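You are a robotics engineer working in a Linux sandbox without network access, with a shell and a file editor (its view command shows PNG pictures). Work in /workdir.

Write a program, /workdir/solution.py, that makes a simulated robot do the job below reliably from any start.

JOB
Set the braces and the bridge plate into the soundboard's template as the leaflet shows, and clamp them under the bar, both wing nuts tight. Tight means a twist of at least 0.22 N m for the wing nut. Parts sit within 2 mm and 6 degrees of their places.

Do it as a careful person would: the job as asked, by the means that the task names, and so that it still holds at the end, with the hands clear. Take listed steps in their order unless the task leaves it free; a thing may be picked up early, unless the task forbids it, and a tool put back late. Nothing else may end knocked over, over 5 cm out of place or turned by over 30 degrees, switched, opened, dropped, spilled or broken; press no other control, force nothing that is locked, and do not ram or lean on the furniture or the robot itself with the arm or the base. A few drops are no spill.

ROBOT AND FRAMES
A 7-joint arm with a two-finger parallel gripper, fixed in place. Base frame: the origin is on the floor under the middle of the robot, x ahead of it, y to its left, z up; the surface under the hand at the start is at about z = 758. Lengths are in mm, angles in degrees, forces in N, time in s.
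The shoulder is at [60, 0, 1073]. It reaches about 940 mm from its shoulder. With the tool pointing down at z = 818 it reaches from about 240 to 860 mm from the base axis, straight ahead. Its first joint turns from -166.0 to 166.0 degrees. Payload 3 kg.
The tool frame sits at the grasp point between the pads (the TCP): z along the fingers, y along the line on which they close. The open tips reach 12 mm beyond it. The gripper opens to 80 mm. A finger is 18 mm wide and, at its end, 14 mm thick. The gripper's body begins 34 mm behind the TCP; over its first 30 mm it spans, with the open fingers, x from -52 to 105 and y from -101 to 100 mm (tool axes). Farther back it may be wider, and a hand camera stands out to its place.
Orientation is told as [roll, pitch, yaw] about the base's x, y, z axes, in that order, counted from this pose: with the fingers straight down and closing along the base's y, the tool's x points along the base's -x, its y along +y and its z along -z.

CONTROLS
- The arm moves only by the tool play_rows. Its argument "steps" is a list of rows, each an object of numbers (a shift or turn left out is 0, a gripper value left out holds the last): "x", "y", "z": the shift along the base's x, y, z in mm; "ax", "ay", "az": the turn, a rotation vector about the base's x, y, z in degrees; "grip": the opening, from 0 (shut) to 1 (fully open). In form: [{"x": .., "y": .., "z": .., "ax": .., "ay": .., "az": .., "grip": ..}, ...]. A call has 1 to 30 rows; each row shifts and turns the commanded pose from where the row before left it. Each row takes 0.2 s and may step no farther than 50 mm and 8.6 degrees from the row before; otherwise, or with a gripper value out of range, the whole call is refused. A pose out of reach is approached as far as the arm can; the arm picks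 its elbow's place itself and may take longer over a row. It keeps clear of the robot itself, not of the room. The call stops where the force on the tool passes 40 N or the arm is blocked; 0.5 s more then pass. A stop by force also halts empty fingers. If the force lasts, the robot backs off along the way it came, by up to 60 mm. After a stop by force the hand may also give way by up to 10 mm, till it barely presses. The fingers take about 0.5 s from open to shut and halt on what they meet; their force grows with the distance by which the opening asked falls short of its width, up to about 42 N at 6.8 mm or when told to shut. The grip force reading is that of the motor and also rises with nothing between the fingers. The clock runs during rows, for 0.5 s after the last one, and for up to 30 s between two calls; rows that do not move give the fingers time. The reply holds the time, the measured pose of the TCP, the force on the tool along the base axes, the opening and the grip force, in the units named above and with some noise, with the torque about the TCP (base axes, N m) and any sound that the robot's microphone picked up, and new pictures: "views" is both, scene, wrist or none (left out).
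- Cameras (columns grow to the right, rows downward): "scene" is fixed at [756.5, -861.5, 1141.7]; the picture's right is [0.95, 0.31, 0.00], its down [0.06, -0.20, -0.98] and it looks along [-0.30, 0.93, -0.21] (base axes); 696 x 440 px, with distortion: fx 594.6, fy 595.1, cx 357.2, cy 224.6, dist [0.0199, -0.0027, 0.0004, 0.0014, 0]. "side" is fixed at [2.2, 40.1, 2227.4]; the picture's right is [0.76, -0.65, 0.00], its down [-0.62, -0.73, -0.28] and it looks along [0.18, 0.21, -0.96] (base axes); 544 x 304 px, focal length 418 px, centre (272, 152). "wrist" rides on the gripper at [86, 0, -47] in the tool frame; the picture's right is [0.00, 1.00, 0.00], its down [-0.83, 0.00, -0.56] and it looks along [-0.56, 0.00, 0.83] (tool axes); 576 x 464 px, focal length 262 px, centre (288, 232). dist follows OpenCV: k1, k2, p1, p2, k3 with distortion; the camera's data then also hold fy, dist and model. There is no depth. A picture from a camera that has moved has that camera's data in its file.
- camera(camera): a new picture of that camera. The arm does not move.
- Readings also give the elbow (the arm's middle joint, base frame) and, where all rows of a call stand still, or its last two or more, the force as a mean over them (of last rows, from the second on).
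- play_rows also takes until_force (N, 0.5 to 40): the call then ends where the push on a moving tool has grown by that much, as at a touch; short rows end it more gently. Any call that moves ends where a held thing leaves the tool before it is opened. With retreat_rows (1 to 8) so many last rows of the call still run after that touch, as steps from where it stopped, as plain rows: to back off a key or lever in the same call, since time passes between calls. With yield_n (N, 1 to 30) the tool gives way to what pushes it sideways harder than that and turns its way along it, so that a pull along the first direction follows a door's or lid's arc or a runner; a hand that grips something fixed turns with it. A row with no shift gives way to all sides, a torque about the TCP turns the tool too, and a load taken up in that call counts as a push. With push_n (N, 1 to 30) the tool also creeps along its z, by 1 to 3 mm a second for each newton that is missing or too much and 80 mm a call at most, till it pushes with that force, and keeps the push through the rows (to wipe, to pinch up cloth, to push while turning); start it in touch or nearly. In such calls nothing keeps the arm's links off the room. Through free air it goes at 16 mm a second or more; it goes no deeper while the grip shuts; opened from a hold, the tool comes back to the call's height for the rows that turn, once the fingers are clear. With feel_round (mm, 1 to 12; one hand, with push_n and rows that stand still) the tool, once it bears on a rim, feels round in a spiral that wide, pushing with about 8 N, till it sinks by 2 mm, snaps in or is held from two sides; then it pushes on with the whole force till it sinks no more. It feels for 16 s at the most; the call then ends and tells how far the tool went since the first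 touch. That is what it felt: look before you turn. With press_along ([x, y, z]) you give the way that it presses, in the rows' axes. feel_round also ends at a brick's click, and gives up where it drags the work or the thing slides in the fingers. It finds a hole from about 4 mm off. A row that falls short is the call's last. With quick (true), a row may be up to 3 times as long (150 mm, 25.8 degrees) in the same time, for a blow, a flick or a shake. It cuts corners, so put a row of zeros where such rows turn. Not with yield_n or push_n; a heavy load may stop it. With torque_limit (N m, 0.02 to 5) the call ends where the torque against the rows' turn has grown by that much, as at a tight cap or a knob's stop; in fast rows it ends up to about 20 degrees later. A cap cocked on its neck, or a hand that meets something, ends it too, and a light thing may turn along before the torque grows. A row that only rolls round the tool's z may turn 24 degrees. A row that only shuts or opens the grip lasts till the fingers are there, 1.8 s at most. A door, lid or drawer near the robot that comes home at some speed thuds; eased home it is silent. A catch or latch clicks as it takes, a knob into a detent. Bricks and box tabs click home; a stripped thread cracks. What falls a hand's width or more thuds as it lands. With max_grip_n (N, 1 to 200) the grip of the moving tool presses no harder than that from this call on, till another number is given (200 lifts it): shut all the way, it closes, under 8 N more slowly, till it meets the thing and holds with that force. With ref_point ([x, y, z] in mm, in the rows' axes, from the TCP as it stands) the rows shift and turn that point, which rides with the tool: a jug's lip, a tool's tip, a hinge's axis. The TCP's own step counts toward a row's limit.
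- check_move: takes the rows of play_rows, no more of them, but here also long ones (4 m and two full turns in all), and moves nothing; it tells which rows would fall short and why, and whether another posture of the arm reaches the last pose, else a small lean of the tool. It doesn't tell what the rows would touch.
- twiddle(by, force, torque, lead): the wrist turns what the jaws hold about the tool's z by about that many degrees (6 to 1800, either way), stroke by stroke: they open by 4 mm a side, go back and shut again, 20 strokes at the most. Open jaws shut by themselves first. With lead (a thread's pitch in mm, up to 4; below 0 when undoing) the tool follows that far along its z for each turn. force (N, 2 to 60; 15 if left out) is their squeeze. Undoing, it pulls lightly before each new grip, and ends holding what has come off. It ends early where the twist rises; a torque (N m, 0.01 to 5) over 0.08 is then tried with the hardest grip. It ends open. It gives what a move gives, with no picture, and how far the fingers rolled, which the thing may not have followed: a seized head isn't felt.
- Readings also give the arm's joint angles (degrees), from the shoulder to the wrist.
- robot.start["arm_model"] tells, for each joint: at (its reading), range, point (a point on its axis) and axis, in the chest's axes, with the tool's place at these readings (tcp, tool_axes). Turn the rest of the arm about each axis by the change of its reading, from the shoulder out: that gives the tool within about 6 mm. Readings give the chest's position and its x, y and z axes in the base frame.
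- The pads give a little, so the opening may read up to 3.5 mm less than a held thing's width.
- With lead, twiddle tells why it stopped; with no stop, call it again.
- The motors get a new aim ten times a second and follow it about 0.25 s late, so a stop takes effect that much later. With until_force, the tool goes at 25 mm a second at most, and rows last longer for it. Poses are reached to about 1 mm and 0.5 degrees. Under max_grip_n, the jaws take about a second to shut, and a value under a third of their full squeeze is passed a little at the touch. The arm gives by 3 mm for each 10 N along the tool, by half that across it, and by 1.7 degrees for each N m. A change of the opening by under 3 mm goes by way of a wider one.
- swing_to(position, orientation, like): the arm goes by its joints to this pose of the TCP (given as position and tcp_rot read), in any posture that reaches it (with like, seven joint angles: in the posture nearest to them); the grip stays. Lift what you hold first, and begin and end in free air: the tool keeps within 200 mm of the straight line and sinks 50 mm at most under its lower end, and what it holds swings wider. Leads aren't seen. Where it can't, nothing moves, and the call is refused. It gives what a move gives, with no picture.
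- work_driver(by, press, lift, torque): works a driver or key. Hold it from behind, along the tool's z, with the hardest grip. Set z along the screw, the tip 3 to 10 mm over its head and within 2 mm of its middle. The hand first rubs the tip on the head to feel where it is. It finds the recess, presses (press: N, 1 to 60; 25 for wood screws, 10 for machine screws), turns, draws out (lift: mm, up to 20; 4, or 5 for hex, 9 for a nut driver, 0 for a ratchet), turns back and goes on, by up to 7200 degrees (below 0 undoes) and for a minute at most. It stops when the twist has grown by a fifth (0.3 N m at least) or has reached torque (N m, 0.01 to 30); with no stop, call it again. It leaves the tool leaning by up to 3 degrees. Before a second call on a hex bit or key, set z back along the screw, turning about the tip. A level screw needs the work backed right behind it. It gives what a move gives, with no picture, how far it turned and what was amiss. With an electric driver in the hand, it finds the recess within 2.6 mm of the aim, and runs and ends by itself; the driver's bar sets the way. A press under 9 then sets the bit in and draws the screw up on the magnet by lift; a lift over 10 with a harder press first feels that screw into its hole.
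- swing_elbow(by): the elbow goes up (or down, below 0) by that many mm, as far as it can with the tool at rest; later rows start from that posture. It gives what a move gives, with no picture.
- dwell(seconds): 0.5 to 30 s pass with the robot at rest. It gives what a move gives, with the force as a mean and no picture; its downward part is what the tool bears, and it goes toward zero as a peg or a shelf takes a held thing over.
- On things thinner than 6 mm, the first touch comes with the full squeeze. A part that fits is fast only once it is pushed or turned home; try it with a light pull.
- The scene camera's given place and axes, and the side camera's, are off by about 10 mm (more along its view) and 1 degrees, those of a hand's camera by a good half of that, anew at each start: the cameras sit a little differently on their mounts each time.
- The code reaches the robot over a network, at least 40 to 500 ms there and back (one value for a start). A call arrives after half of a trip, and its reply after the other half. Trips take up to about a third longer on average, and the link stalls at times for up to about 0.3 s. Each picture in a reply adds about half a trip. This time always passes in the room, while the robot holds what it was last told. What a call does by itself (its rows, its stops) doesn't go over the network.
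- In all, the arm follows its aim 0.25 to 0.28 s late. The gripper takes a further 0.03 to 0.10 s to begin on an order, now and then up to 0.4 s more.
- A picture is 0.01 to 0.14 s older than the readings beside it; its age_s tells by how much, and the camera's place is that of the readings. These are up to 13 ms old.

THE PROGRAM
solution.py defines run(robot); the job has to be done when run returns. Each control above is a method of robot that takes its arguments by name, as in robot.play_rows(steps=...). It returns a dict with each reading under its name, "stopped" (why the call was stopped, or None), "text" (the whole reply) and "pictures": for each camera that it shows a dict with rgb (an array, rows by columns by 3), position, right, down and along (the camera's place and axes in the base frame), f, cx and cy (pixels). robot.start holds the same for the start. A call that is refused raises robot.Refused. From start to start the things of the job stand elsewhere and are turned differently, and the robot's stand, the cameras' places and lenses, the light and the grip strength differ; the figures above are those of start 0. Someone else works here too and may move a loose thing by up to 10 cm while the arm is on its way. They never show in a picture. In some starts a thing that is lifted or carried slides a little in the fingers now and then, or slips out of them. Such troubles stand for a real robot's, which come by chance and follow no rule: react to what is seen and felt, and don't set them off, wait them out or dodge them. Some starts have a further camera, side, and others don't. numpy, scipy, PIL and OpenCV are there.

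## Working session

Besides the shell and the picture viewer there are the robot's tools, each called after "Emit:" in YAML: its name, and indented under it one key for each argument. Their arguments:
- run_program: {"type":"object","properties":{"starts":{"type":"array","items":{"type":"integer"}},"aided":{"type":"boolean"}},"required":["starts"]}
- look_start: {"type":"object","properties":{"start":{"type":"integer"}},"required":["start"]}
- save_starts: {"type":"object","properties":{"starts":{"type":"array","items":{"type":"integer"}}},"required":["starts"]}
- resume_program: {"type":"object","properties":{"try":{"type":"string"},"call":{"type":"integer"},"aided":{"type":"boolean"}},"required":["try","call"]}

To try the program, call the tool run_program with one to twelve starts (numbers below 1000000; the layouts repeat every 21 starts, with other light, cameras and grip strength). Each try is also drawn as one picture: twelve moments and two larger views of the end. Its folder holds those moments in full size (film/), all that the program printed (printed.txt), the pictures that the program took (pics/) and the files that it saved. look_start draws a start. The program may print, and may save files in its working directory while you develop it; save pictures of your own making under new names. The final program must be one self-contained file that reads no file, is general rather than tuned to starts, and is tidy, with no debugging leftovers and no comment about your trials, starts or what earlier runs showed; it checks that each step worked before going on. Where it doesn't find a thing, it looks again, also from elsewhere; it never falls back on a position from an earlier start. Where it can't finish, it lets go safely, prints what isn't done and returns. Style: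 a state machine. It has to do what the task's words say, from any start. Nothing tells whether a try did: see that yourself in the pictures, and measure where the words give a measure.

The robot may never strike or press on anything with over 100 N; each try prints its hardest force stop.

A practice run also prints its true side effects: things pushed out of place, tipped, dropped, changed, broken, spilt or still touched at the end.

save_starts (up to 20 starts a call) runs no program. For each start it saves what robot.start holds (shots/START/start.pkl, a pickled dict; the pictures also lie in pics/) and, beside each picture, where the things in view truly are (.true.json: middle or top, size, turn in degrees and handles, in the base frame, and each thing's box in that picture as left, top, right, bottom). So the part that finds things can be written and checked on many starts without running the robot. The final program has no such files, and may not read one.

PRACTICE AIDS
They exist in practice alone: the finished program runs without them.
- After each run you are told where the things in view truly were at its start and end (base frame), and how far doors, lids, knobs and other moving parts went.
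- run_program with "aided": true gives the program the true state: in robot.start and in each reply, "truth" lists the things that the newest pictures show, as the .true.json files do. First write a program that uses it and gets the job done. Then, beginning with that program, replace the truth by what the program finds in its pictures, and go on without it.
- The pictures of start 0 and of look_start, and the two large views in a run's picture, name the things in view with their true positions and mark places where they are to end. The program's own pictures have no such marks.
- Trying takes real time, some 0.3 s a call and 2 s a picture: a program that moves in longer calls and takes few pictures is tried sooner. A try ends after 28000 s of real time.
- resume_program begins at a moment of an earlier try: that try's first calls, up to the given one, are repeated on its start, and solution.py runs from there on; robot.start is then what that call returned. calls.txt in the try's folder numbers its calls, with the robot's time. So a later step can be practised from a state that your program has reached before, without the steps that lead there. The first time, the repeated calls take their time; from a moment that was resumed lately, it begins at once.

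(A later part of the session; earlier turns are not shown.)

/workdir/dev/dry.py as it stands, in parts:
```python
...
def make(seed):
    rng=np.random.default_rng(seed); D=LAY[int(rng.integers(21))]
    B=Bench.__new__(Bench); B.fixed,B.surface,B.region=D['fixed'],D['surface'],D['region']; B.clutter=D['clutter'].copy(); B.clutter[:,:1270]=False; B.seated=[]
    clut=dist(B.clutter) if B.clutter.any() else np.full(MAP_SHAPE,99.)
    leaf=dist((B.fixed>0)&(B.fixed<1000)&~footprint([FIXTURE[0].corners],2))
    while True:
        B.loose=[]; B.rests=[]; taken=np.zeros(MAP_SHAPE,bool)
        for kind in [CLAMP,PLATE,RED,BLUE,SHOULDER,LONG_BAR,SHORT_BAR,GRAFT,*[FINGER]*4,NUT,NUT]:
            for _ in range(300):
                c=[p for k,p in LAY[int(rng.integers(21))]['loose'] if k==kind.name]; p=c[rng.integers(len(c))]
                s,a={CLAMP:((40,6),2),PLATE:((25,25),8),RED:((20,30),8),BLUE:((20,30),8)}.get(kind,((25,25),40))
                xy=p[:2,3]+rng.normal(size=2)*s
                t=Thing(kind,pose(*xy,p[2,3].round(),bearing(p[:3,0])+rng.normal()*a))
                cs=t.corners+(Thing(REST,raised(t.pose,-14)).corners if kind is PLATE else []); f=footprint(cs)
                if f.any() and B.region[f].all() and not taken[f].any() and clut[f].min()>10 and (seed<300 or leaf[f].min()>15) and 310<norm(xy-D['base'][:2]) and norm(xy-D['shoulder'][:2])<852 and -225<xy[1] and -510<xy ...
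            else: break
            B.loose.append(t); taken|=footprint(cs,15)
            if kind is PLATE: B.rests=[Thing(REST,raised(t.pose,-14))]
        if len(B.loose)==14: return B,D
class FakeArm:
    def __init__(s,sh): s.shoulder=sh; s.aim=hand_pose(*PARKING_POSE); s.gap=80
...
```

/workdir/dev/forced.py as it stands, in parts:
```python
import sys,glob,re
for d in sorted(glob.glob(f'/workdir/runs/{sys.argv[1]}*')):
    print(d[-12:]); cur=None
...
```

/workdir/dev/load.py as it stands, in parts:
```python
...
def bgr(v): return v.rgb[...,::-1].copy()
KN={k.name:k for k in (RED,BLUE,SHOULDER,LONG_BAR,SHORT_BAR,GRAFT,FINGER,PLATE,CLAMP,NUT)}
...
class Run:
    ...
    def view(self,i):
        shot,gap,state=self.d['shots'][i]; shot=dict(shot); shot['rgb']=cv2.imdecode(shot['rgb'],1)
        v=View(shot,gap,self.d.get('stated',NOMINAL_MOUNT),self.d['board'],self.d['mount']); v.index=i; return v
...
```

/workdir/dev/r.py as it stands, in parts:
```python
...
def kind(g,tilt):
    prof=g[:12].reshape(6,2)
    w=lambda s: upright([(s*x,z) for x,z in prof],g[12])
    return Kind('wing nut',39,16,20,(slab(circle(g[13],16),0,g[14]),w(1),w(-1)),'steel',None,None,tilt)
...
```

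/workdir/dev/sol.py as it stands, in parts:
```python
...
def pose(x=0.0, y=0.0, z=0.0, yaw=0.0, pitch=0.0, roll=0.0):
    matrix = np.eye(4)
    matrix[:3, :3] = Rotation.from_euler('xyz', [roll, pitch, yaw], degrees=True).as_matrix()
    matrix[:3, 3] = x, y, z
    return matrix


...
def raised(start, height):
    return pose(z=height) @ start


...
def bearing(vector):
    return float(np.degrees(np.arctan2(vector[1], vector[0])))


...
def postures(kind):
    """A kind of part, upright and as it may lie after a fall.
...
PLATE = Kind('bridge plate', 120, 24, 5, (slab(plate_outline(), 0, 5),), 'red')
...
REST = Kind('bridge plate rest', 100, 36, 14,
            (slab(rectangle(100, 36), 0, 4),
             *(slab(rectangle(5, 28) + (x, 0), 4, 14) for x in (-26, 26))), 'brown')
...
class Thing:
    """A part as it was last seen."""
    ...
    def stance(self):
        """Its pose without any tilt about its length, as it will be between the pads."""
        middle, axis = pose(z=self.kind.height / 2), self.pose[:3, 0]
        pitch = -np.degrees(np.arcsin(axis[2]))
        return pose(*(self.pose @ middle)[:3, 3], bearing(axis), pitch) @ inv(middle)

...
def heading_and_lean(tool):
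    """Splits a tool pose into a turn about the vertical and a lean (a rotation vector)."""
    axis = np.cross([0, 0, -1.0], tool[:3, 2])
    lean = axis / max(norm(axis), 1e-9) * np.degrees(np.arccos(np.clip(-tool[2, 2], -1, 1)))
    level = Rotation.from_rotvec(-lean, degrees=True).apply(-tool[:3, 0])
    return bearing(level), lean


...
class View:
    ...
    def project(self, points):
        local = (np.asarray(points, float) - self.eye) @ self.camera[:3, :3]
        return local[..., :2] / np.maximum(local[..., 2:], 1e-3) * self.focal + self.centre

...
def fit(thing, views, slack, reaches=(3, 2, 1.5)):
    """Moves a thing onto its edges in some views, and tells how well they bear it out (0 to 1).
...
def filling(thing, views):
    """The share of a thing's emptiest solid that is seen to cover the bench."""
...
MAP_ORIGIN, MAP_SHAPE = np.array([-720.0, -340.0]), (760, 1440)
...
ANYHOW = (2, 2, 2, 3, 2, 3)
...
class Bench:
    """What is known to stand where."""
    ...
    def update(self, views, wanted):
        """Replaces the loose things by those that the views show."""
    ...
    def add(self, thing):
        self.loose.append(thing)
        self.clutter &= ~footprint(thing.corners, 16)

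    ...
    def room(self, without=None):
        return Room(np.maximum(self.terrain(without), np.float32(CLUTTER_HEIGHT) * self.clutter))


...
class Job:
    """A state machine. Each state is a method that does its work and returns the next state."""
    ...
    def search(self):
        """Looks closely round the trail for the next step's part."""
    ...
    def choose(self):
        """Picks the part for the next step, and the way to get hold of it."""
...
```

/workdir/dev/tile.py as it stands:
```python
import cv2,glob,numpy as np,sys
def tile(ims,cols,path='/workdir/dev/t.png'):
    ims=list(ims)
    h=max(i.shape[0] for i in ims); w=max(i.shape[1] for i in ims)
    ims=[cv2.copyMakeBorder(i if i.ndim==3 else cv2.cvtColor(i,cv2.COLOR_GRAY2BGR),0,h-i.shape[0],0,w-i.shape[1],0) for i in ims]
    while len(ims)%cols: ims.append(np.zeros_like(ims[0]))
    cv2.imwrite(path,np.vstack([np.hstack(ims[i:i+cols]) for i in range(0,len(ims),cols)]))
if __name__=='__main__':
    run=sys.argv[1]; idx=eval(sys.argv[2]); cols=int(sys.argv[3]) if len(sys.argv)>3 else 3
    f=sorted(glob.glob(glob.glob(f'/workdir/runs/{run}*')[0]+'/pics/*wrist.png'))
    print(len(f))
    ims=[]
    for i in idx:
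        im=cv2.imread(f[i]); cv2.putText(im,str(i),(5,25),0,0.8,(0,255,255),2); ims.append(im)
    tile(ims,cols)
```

View /workdir/runs/067_start345/film.png

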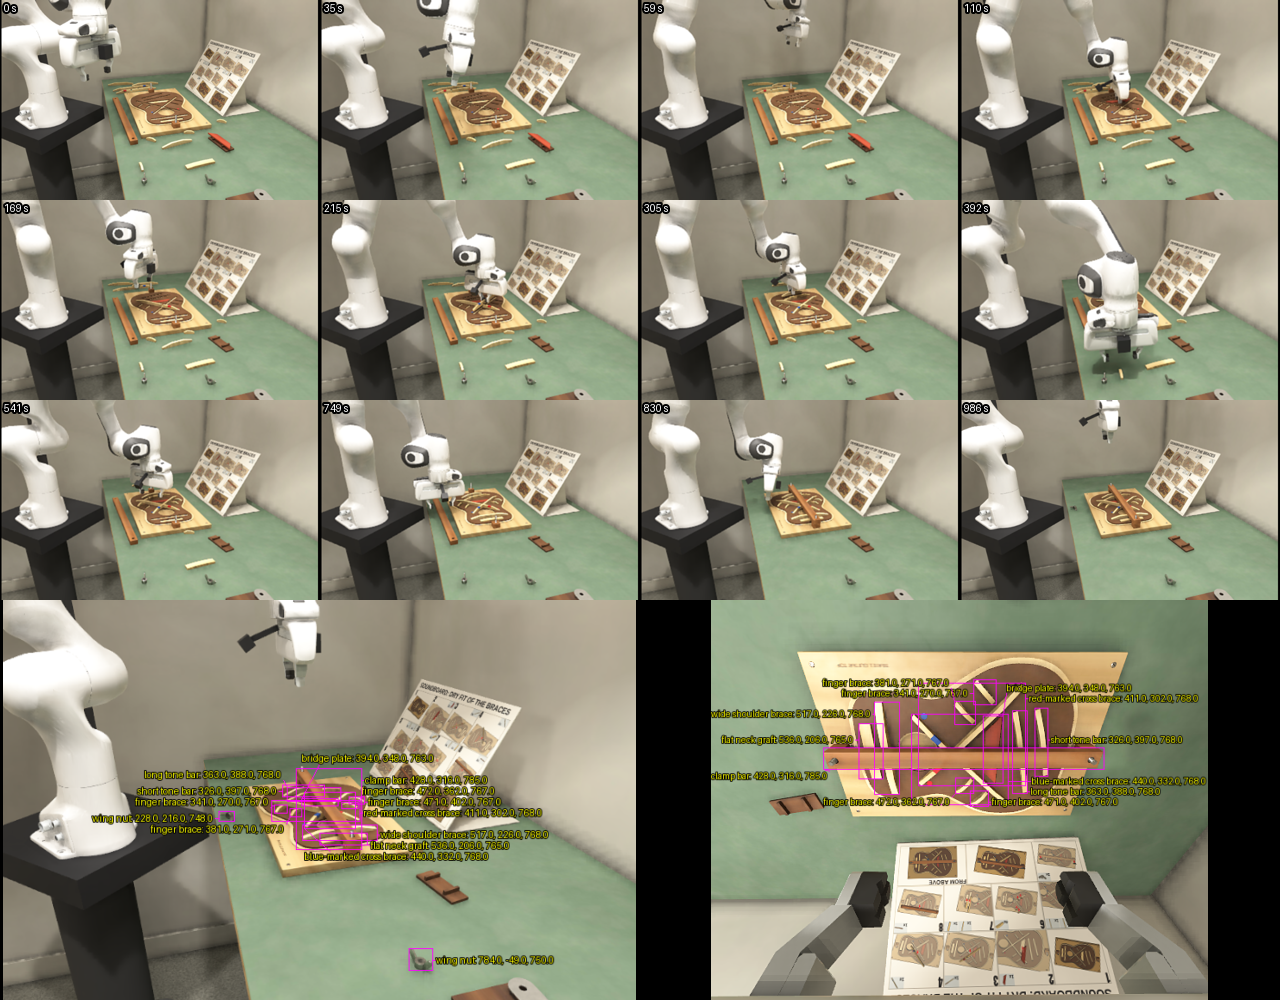

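```bash
cd /workdir/dev; cat > nutsearch.py <<'EOF'
# crops of logged close searches for nuts with low support
from load import *
import os
ims=[]
for d in sorted(glob.glob(f'/workdir/runs/{sys.argv[1]}*')):
    R=Run(os.path.basename(d)); last=None
    for f in R.fits:
        if f[0]!='trace' or 'nut' not in f[1] or R.d['shots'][f[5][0]][2]!='search' or f[4]>float(sys.argv[2]): continue
        if last is not None and norm(last-f[3][:3,3])<8: continue
        last=f[3][:3,3]
        print(os.path.basename(d)[-3:],f[5],f[1],f[3][:3,3].round(),round(f[4],2))
        for i in f[5]:
            v=R.view(i); c=v.project(f[3][:3,3]+(0,0,8)); Z=1.3; M=np.array([[Z,0,95-Z*c[0]],[0,Z,95-Z*c[1]]]); im=cv2.warpAffine(bgr(v),M,(190,190),flags=cv2.INTER_CUBIC)
            cv2.putText(im,f'{d[-3:]}:{i} {f[4]:.2f}',(3,14),0,.5,(0,255,255),1); ims.append(im)
tile(ims,9)
EOF
python3 nutsearch.py 067 0.33
```

```text
343 [72, 73, 74] wing nut~~ [171.  24.  23.] 0.09
343 [89, 90, 91] wing nut [119. 194.  14.] 0.31
343 [103, 104, 105] wing nut [123. 192.  22.] 0.22
343 [131, 132, 133] wing nut~~ [-179. -212.   -2.] 0.13
343 [149, 150, 151] wing nut [-150. -240.   -0.] 0.04
343 [186, 187, 188] wing nut~~ [125. 218.  70.] 0.19
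343 [200, 201, 202] wing nut [121. 205.  46.] 0.29
343 [214, 215, 216] wing nut [137. 194.  32.] 0.27
345 [76, 77, 78] wing nut~ [ -73. -207.   -2.] 0.19
346 [87, 88, 89] wing nut~ [163. -25.  29.] 0.08
350 [85, 86, 87] wing nut [-237.  -14.    0.] 0.14
351 [80, 81, 82] wing nut~~~ [ -72. -153.   -1.] 0.11
351 [94, 95, 96] wing nut [-91. 144.  20.] 0.14
351 [102, 103, 104] wing nut [-240.   -5.   -0.] 0.28
351 [116, 117, 118] wing nut [-130.  207.   48.] 0.23
351 [135, 136, 137] wing nut [-115.  211.   39.] 0.28
351 [154, 155, 156] wing nut [-115.  211.   47.] 0.29
351 [173, 174, 175] wing nut [-140.  200.   30.] 0.26
351 [192, 193, 194] wing nut [-101.  221.   65.] 0.16
351 [211, 212, 213] wing nut [ -68. -154.    3.] 0.2
354 [70, 71, 72] wing nut [-108. -202.    0.] 0.19
354 [90, 91, 92] wing nut [-139. -172.   -2.] 0.12
354 [104, 105, 106] wing nut~~~ [159.  22.  53.] 0.23
354 [118, 119, 120] wing nut~ [588.  90.   3.] 0.14
354 [132, 133, 134] wing nut [-134. -173.   -1.] 0.06
355 [74, 75, 76] wing nut [-228.    8.   16.] 0.05
355 [113, 114, 115] wing nut [215. -14.  55.] 0.13
355 [152, 153, 154] wing nut~~~ [200. -16.  54.] 0.19
356 [139, 140, 141] wing nut~~~ [ 139. -132.   15.] 0.13
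356 [178, 179, 180] wing nut~~~ [-207.  -31.   18.] 0.33
```

View /workdir/dev/t.png

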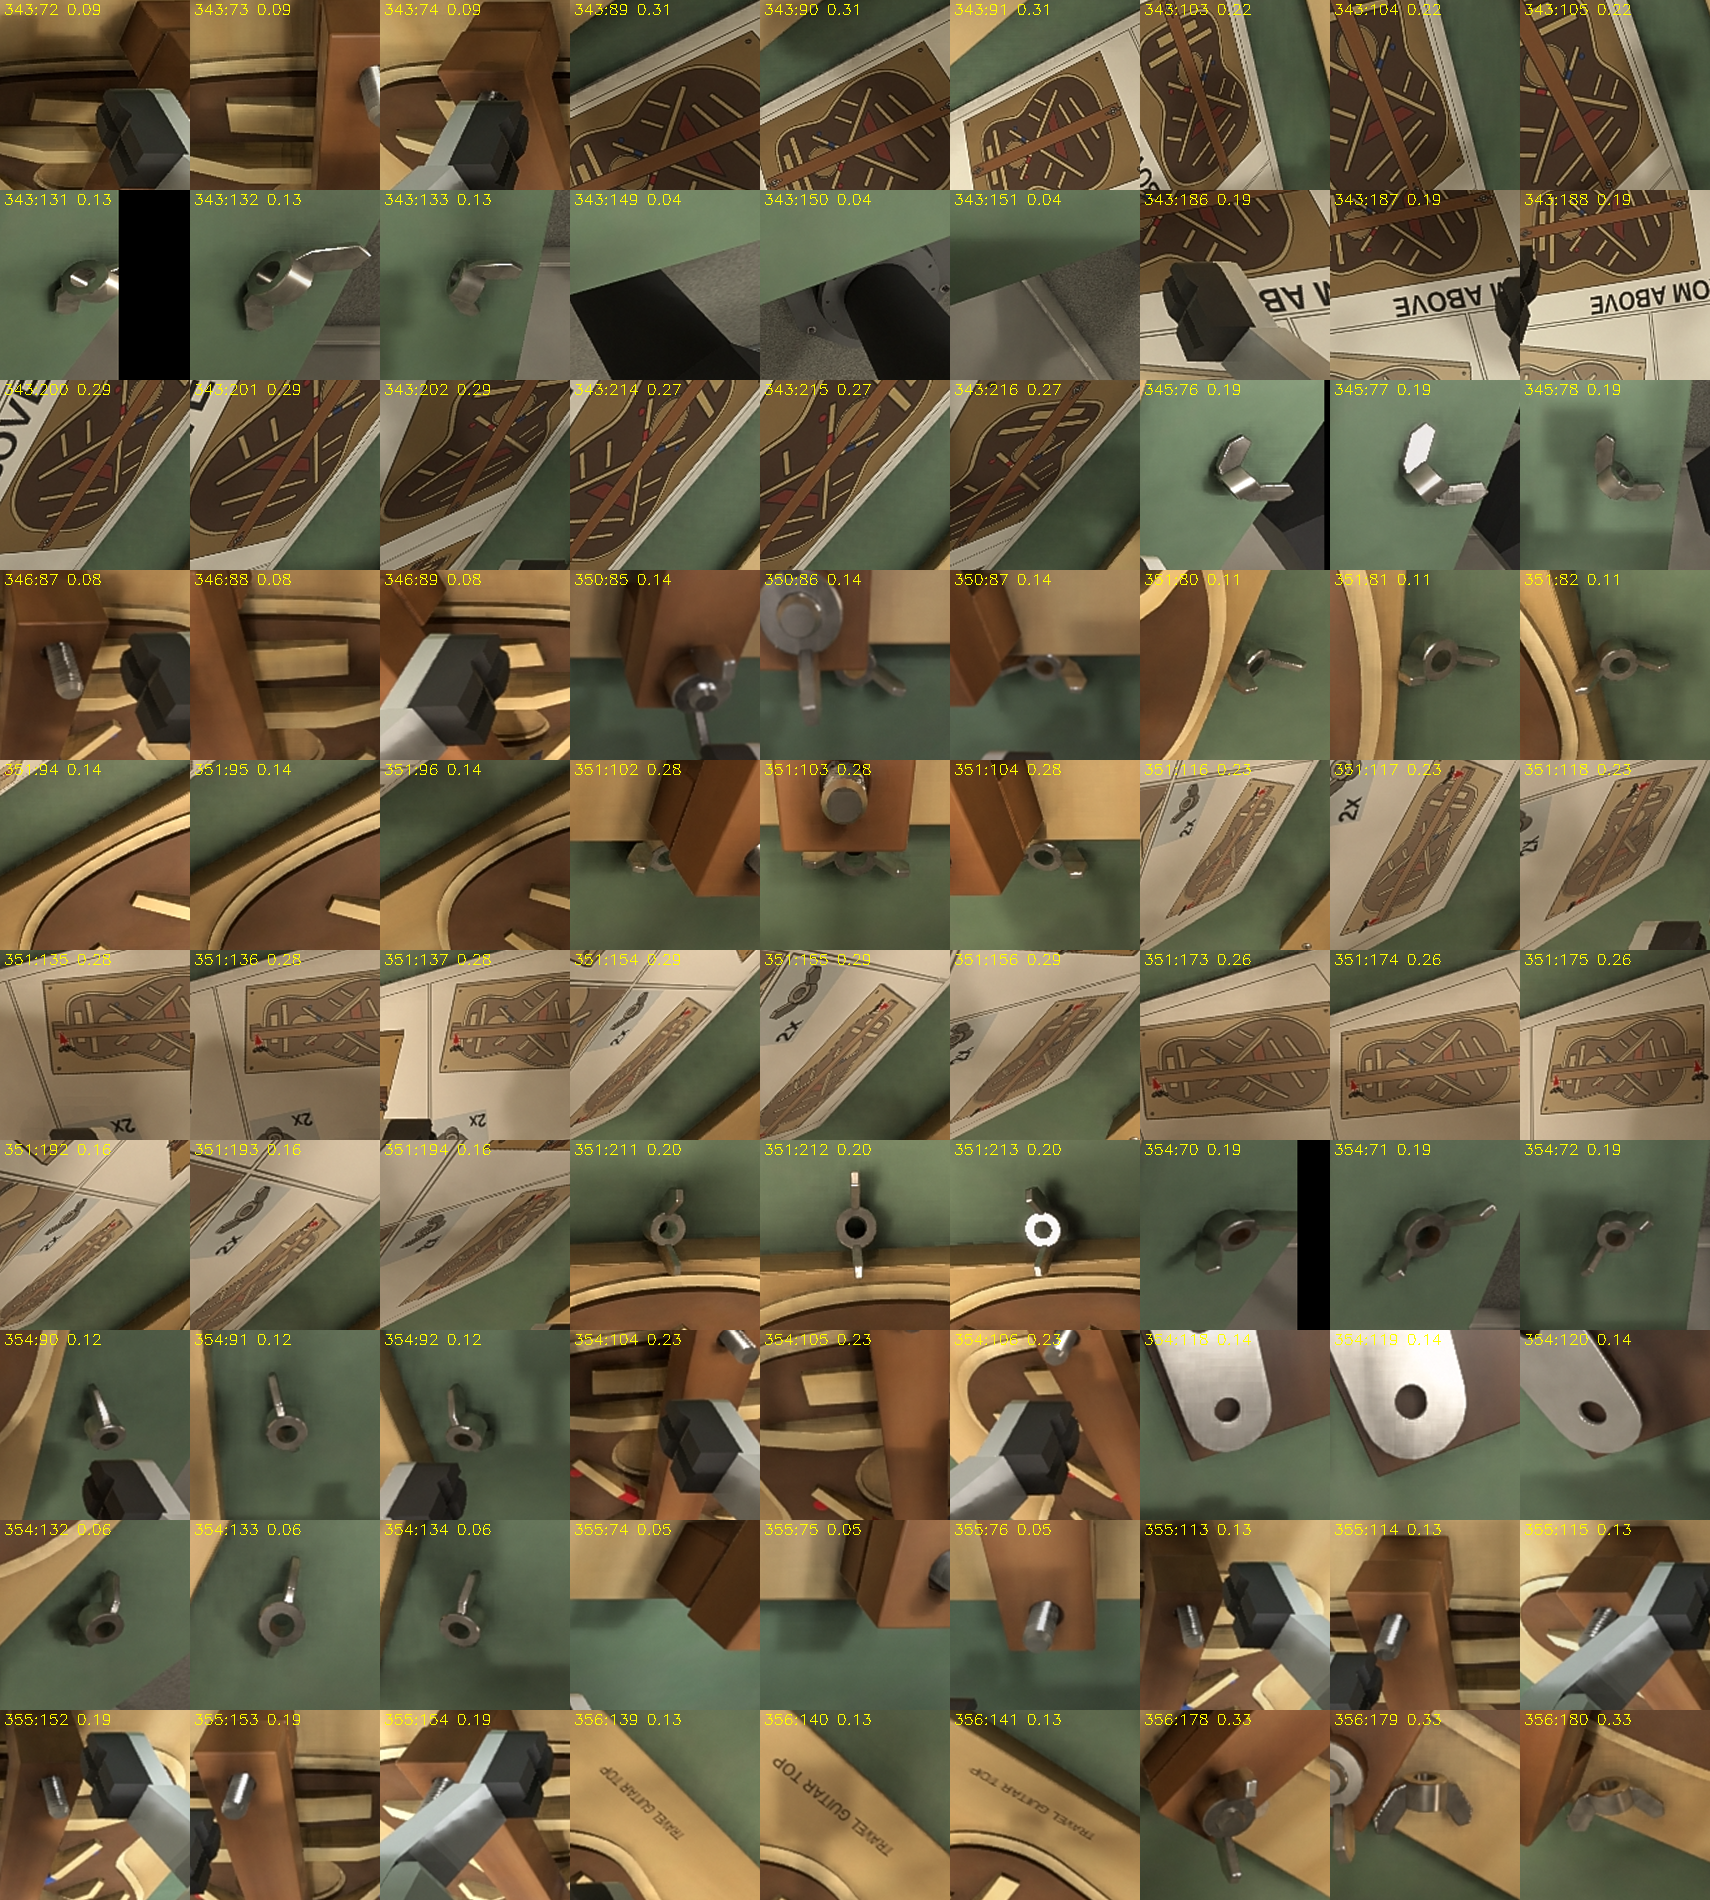

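```bash
cd /workdir; cp -r dev/src dev/src_ctx14
cd dev; cat > redo.py <<'EOF'
# rebuild a logged run's bench at a picture number
from dry import *
from load import Run,KN,bgr,tile,wire
def bench_at(R,pic):
    st=[s[2] for s in R.d['shots']]
    b0=R.benches[0]; B=Bench([R.view(i) for i in range(b0[4]) if st[i] in('calibrate','survey')])
    B.rests=[Thing(REST,raised(p,-14)) for k,p in b0[1] if k==PLATE.name]
    b=[b for b in R.benches if b[4]<=pic][-1]; i=b[4]
    while st[i-1] in('calibrate','survey') and b[4]-i<(12 if b is b0 else 11): i-=1
    views=[R.view(k) for k in range(i,b[4])]
    B.update(views,[KN[k] for k in b[3]]); B.seated=[Thing(KN[k],p) for k,p in b[2]]
    return B,views
def job_for(B,shoulder,n=1):
    job=Job.__new__(Job); sol.Arm=lambda r:FakeArm(shoulder); job.__init__(None); job.bench=B; job.steps=job.steps[-n:]; return job
def tell(job):
    try: nxt=job.choose()
    except Trouble as e: return str(e)
    t=job.part
    if nxt==job.slide_clear: sl=job.slide[0]; h,l=heading_and_lean(t.stance@sl.hold); return ('rake' if sl.play else 'pinch' if sl.pinch else 'press',sl.gap,sl.hold[:3,3].round(),round(h),l.round(),job.slide[1][:2,3].round())
    if nxt!=job.take: return nxt.__name__
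    g=job.grasp; h,l=heading_and_lean(t.stance@g.hold); return ('take',round(g.cost),g.hold[:3,3].round(),round(h),l.round(),g.aside)
EOF
cat > r1.py <<'EOF'
from redo import *
for run,pic in (('343',131),('345',76),('354',70),('351',211),('351',80)):
    R=Run('067_start'+run); f=[f for f in R.fits if f[0]=='trace' and f[5][0]==pic][0]; views=[R.view(i) for i in f[5]]; t=Thing(KN[f[1]],f[3])
    print(run,pic,f[1],round(f[4],2),'fit',round(fit(t,views,ANYHOW,(2,1.5))[1],2),'single',[round(fit(t,[v],ANYHOW,(2,1.5))[1],2) for v in views],'filling',round(filling(t,views),2))
ims=[]
for run,pic in (('350',99),('355',127),('356',178),('346',400)):
    R=Run('067_start'+run); B,views=bench_at(R,pic)
    if not B.loose:
        f=[f for f in R.fits if f[0]=='trace' and R.d['shots'][f[5][0]][2]=='search' and f[4]>.3][-1]; B.add(Thing(KN[f[1]],f[3]))
    print(run,[(t.pose[:3,3].round(),round(bearing(t.pose[:3,0])),t.kind.tilt) for t in B.loose],R.d['shoulder'].round())
    job=job_for(B,R.d['shoulder']); print(tell(job))
    pickle.dump((B.fixed,B.clutter,B.surface,B.region,[[(t.kind.name+'~'*postures(t.kind.toppled_from or t.kind).index(t.kind),t.pose) for t in L] for L in (B.loose,B.seated)],[t.pose for t in B.rests],R.d['shoulder']),open(f'case{run}.pkl','wb'))
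    c=(B.loose[0].pose[:2,3]-MAP_ORIGIN).astype(int); H=B.room().heights[c[1]-90:c[1]+90,c[0]-90:c[0]+90]
    ims.append(cv2.resize(cv2.applyColorMap(np.uint8(np.clip(H*3.3,0,255)),cv2.COLORMAP_TURBO)[::-1],None,fx=2,fy=2,interpolation=0))
tile(ims,4)
EOF
python3 r1.py
```

```text
343 131 wing nut~~ 0.13 fit 0.05 single [0.28, 0.08, 0.09] filling 0.77
345 76 wing nut~ 0.19 fit 0.19 single [0.17, 0.34, 0.32] filling 0.92
354 70 wing nut 0.19 fit 0.62 single [0.62, 0.71, 0.72] filling 0.16
351 211 wing nut 0.2 fit 0.33 single [0.31, 0.33, 0.34] filling 0.33
351 80 wing nut~~~ 0.11 fit 0.11 single [0.11, 0.07, 0.31] filling 0.74
350 [(array([-237.,  -14.,    0.]), 72, 0.0)] [ 113. -633.  333.]
the hand has no room at the wing nut
355 [(array([281.,  31.,   0.]), 16, 0.0)] [  13. -582.  332.]
the hand has no room at the wing nut
356 [(array([-207.,  -31.,   17.]), -148, 90)] [ 162. -633.  333.]
the hand has no room at the wing nut
346 [(array([-155.,  -31.,   25.]), 4, 0.0)] [  14. -532.  333.]
the hand has no room at the wing nut
```

View /workdir/dev/t.png

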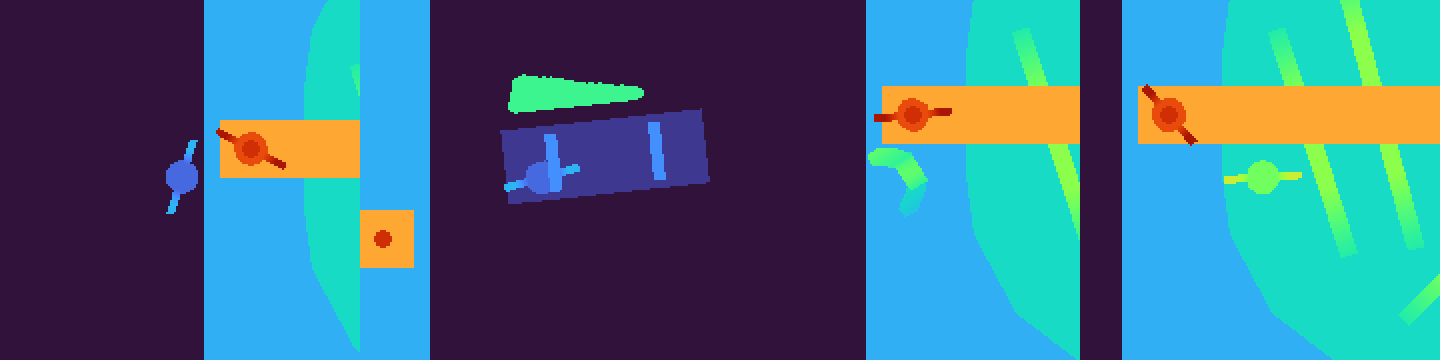

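```bash
cd /workdir/dev; cat > topstat.py <<'EOF'
import glob,re
for f in sorted(glob.glob('/workdir/runs/0[4-9]*/log.txt'))+sorted(glob.glob('/workdir/runs/03*/log.txt')):
    L=open(f).read().replace('array','').replace('np.float64','').split('\n'); post=None
    for i,l in enumerate(L):
        if l.startswith('   trace wing'): post=next((p for p in('ON WINGS','SIDE+','SIDE-','UPSIDE') if p in l),None)
        if l.startswith('take wing') and post and 'grasp' in L[i-1]:
            m=re.search(r'grasp \(\(\[(.*?)\]\), (-?\d+), \(\[(.*?)\]\), (\d+)',L[i-1])
            if not m or int(m[4])<34: continue
            out='?'; z=''; gap=''
            for k in L[i+1:i+16]:
                if 'play take/lower' in k: z=re.sub(r'.*\} ','',k)[:40]
                if 'put_aside' in k and 'gap' in k: gap=k.split('gap')[-1][:6]
                if 'EXC' in k: out='LOST '+k.split()[1]; break
                if 'TROUBLE' in k: out=k[10:40]; break
                if k.startswith('   trace'): out='-> '+next((p for p in('ON WINGS','SIDE+','SIDE-') if p in k),'up'); break
            print(f.split('/')[-2][:3],f.split('/')[-2][9:],post,re.sub(' +','',m[1]),m[2],re.sub(' +','',m[3]),m[4],'|',re.sub(' +',' ',z)[:26],'|',gap,out)
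EOF
python3 topstat.py | tail -70
```

```text
042 33 SIDE- 5.65,-0.,14.71 180 0.,16. 48 | in row 6: TOUCH [-1.07 -0. |  the wing nut is not between th
042 33 SIDE- 6.95,0.,15.7 0 0.,40. 48 | in row 5: TOUCH [ 1.85 0.6 |  -> up
042 38 SIDE- 5.65,-0.,16.49 180 0.,16. 42 |  |  something is in the way of the
042 38 SIDE- 5.77,-0.,15.83 180 0.,8. 44 |  |  something is in the way of the
042 38 SIDE- 5.65,-0.,16.71 180 0.,16. 44 | in row 7: TOUCH [-0.31 0.0 |  the wing nut is not between th
042 38 SIDE+ 6.17,-0.,15.85 180 0.,32. 42 | in row 5: TOUCH [-0.51 0.1 |  -> up
042 38 SIDE- 5.65,-0.,15.44 180 0.,16. 48 | in row 4: TOUCH [ 0.24 0.2 |  -> up
042 38 ON WINGS 5.65,-0.,14.93 180 0.,16. 50 | in row 4: TOUCH [ 0.52 -0. |  -> ON WINGS
042 38 ON WINGS 8.1,-0.,15.35 180 0.,48. 46 |  [-0.3 -0.04 1.48 0.16 0.1 |  LOST take/set_gap
042 38 ON WINGS 5.65,-0.,14.71 180 0.,16. 50 | in row 3: TOUCH [ 0.38 0.1 |  -> ON WINGS
042 38 ON WINGS 5.65,-0.,14.71 180 0.,16. 50 | in row 6: TOUCH [-0.58 -0. |  -> ON WINGS
042 38 ON WINGS 5.65,-0.,14.71 180 0.,16. 50 | in row 7: TOUCH [ 0.08 1.0 |  -> ON WINGS
042 38 ON WINGS 5.65,-0.,14.71 180 0.,16. 50 | in row 6: TOUCH [-0.3 0.61 |  -> SIDE+
042 38 SIDE+ 6.17,-0.,15.69 180 0.,32. 48 | in row 5: TOUCH [ 0.1 -0.1 |  -> up
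042 38 SIDE- 5.65,-0.,15.25 180 0.,16. 44 | in row 4: TOUCH [ 0.13 0.0 |  -> up
043 34 ON WINGS 3.04,0.,14.04 0 0.,8. 50 | in row 3: TOUCH [0.44 0.23 |  -> ON WINGS
043 34 ON WINGS 3.04,0.,13.83 0 0.,8. 50 | in row 4: TOUCH [ 0.21 0.1 |  -> ON WINGS
043 34 ON WINGS 4.,0.,12.94 0 0.,0. 50 | in row 6: TOUCH [ 0.29 -0. |  -> ON WINGS
043 34 ON WINGS 3.04,0.,13.85 180 0.,8. 50 | in row 4: TOUCH [ 1.53 0.4 |  -> ON WINGS
043 34 ON WINGS 2.21,0.,14.71 180 0.,16. 50 | in row 4: TOUCH [ 0.54 0.3 |  -> ON WINGS
043 34 ON WINGS 4.,0.,12.7 180 0.,0. 50 | in row 6: TOUCH [ 0.59 1.4 |  -> ON WINGS
043 34 ON WINGS 2.21,0.,14.71 180 0.,16. 50 | in row 5: TOUCH [-0.41 0.2 |  -> ON WINGS
043 34 ON WINGS 3.04,0.,13.84 0 0.,8. 50 | in row 4: TOUCH [ 0.21 0.2 |  -> SIDE+
043 34 SIDE+ 4.,0.,13.03 0 0.,0. 48 | in row 5: TOUCH [-1.24 -0. |  -> SIDE+
043 34 SIDE+ 3.74,0.,15.31 180 0.,24. 48 | in row 5: TOUCH [ 0.46 0.2 |  the wing nut is not between th
043 34 ON WINGS 3.04,0.,13.83 180 0.,8. 50 | in row 3: TOUCH [ 0.4 0.33 |  -> ON WINGS
043 34 ON WINGS 4.,0.,12.83 180 0.,0. 50 | in row 5: TOUCH [-0.01 -0. |  -> ON WINGS
043 34 ON WINGS 2.21,0.,14.71 180 0.,16. 50 | in row 4: TOUCH [ 0.37 -0. |  -> ON WINGS
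043 34 ON WINGS 4.,0.,12.7 0 0.,0. 50 | in row 4: TOUCH [-0. -0.48 |  -> ON WINGS
043 34 ON WINGS 5.33,0.,15.84 0 0.,32. 50 | in row 3: TOUCH [-0.28 0.2 |  -> ON WINGS
043 34 ON WINGS 5.33,0.,15.64 0 0.,32. 50 | in row 5: TOUCH [ 0.59 -0. |  -> ON WINGS
043 34 ON WINGS 5.33,0.,15.62 0 0.,32. 50 | in row 4: TOUCH [-1.25 -0. |  -> ON WINGS
043 34 ON WINGS 5.33,0.,15.77 0 0.,32. 50 | in row 5: TOUCH [-0.49 -0. |  -> SIDE-
043 34 SIDE- 6.95,0.,15.63 0 0.,40. 48 | in row 4: TOUCH [-0.84 -0. |  -> up
044 34 SIDE- 3.5,0.,13.36 180 0.,4. 48 |  |  something is in the way of the
044 34 SIDE- 3.74,0.,15.31 180 0.,24. 48 | in row 4: TOUCH [ 0. 0.12  |  the wing nut is not between th
044 34 SIDE- 3.5,0.,13.3 180 0.,4. 48 | in row 4: TOUCH [-0.86 -0. |  -> SIDE-
044 34 SIDE- 3.5,0.,13.3 180 0.,4. 48 | in row 6: TOUCH [ 0.41 -0. |  -> SIDE-
044 34 SIDE- 3.74,0.,15.97 180 0.,24. 48 | in row 4: TOUCH [ 0.18 0.1 |  -> up
044 34 ON WINGS 5.33,0.,15.62 180 0.,32. 50 | in row 3: TOUCH [ 0.4 0.33 |  -> up
044 34 SIDE- 2.61,0.,14.3 180 0.,12. 48 | in row 6: TOUCH [ 0.7 0.04 |  -> up
044 34 ON WINGS 4.,0.,12.7 180 0.,0. 50 | in row 3: TOUCH [ 0.13 -0. |  -> ON WINGS
044 34 ON WINGS 5.33,0.,15.62 180 0.,32. 50 | in row 6: TOUCH [ 0.96 0.5 |  -> up
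049 214 SIDE+ 3.74,0.,15.78 180 0.,24. 48 | in row 4: TOUCH [-0.19 0.0 |  LOST carry/travel
049 214 ON WINGS 5.33,0.,15.62 180 0.,32. 50 | in row 5: TOUCH [-0.61 -0. |  37.9 -> up
061 296 ON WINGS 5.33,0.,16.51 180 0.,32. 50 |  |  the arm was stopped (row 1 (ro
061 296 ON WINGS 5.33,0.,15.62 180 0.,32. 50 |  |  the arm was stopped (row 2 (ro
061 296 ON WINGS 5.33,0.,15.62 180 0.,32. 50 |  |  the arm was stopped (row 1 (ro
061 296 ON WINGS 5.33,0.,15.62 180 0.,32. 50 | in row 4: TOUCH [ 1.25 0.4 |  38.3 -> up
067 343 SIDE+ 3.5,0.,13.3 180 0.,4. 40 | in row 5: TOUCH [-0.36 0.4 |  36.9 -> up
067 343 SIDE+ 3.74,0.,15.64 180 0.,24. 48 | in row 4: TOUCH [-0.07 -1. |  LOST carry/travel
067 343 ON WINGS 4.,0.,12.7 180 0.,0. 50 | in row 5: TOUCH [-0.66 -0. |  38.5 -> ON WINGS
067 343 ON WINGS 5.33,0.,15.62 180 0.,32. 50 | in row 5: TOUCH [-0.62 -1. |  38.3 -> up
067 346 SIDE+ 3.74,0.,15.58 180 0.,24. 48 | in row 3: TOUCH [-0.09 -0. |  the arm was stopped (row 22 (r
067 346 SIDE+ 3.74,0.,15.64 180 0.,24. 48 | in row 3: TOUCH [-0.5 -0.6 |  the arm was stopped (row 24 (r
067 346 SIDE+ 3.74,0.,15.31 180 0.,24. 48 | in row 3: TOUCH [-0.47 0.9 |  37.1 -> up
067 346 SIDE+ 3.74,0.,15.52 180 0.,24. 48 | in row 4: the force on the |  LOST carry/travel
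067 346 SIDE- 3.74,0.,15.81 180 0.,24. 48 | in row 2: TOUCH [-0. -0.5  |  LOST carry/travel
067 354 SIDE- 2.61,0.,14.3 180 0.,12. 48 | in row 3: TOUCH [ 0.76 0.4 |  37.6 -> up
067 355 SIDE- 3.74,0.,15.44 180 0.,24. 48 | in row 5: TOUCH [ 0.27 -0. |  37.4 -> up
067 355 ON WINGS 3.5,0.,13.42 0 0.,4. 50 | in row 3: TOUCH [ 0.64 0.5 |  38.4 -> ON WINGS
067 355 ON WINGS 5.33,0.,15.62 180 0.,32. 50 | in row 6: TOUCH [ 0.7 0.06 |  38.3 -> up
067 356 SIDE+ 8.54,0.,15.93 0 0.,48. 40 | in row 6: TOUCH [-0.77 -0. |  LOST take/rise
067 356 SIDE+ 6.95,0.,16.36 0 0.,40. 48 | in row 4: TOUCH [ 1.01 -0. |  LOST take/rise
067 356 SIDE+ 6.95,0.,16.32 0 0.,40. 48 | in row 5: TOUCH [-0.45 -0. |  LOST take/rise
067 356 SIDE+ 6.95,0.,16.43 0 0.,40. 48 | in row 3: TOUCH [-0.8 -0.6 |  LOST take/rise
067 356 SIDE+ 5.33,0.,16.96 180 0.,32. 48 | in row 4: TOUCH [-0.6 -0.8 |  19.1  LOST put_aside/line_up
067 356 SIDE- 2.97,0.,15.63 0 0.,20. 40 | in row 3: TOUCH [-0.15 -0. |  LOST carry/travel
067 356 SIDE- 4.53,0.,16.13 0 0.,28. 48 | in row 5: TOUCH [ 0.07 0.0 |  LOST carry/travel
067 356 ON WINGS 5.33,0.,15.67 180 0.,32. 50 | in row 3: TOUCH [ 0.17 -0. |  38.2 -> up
```

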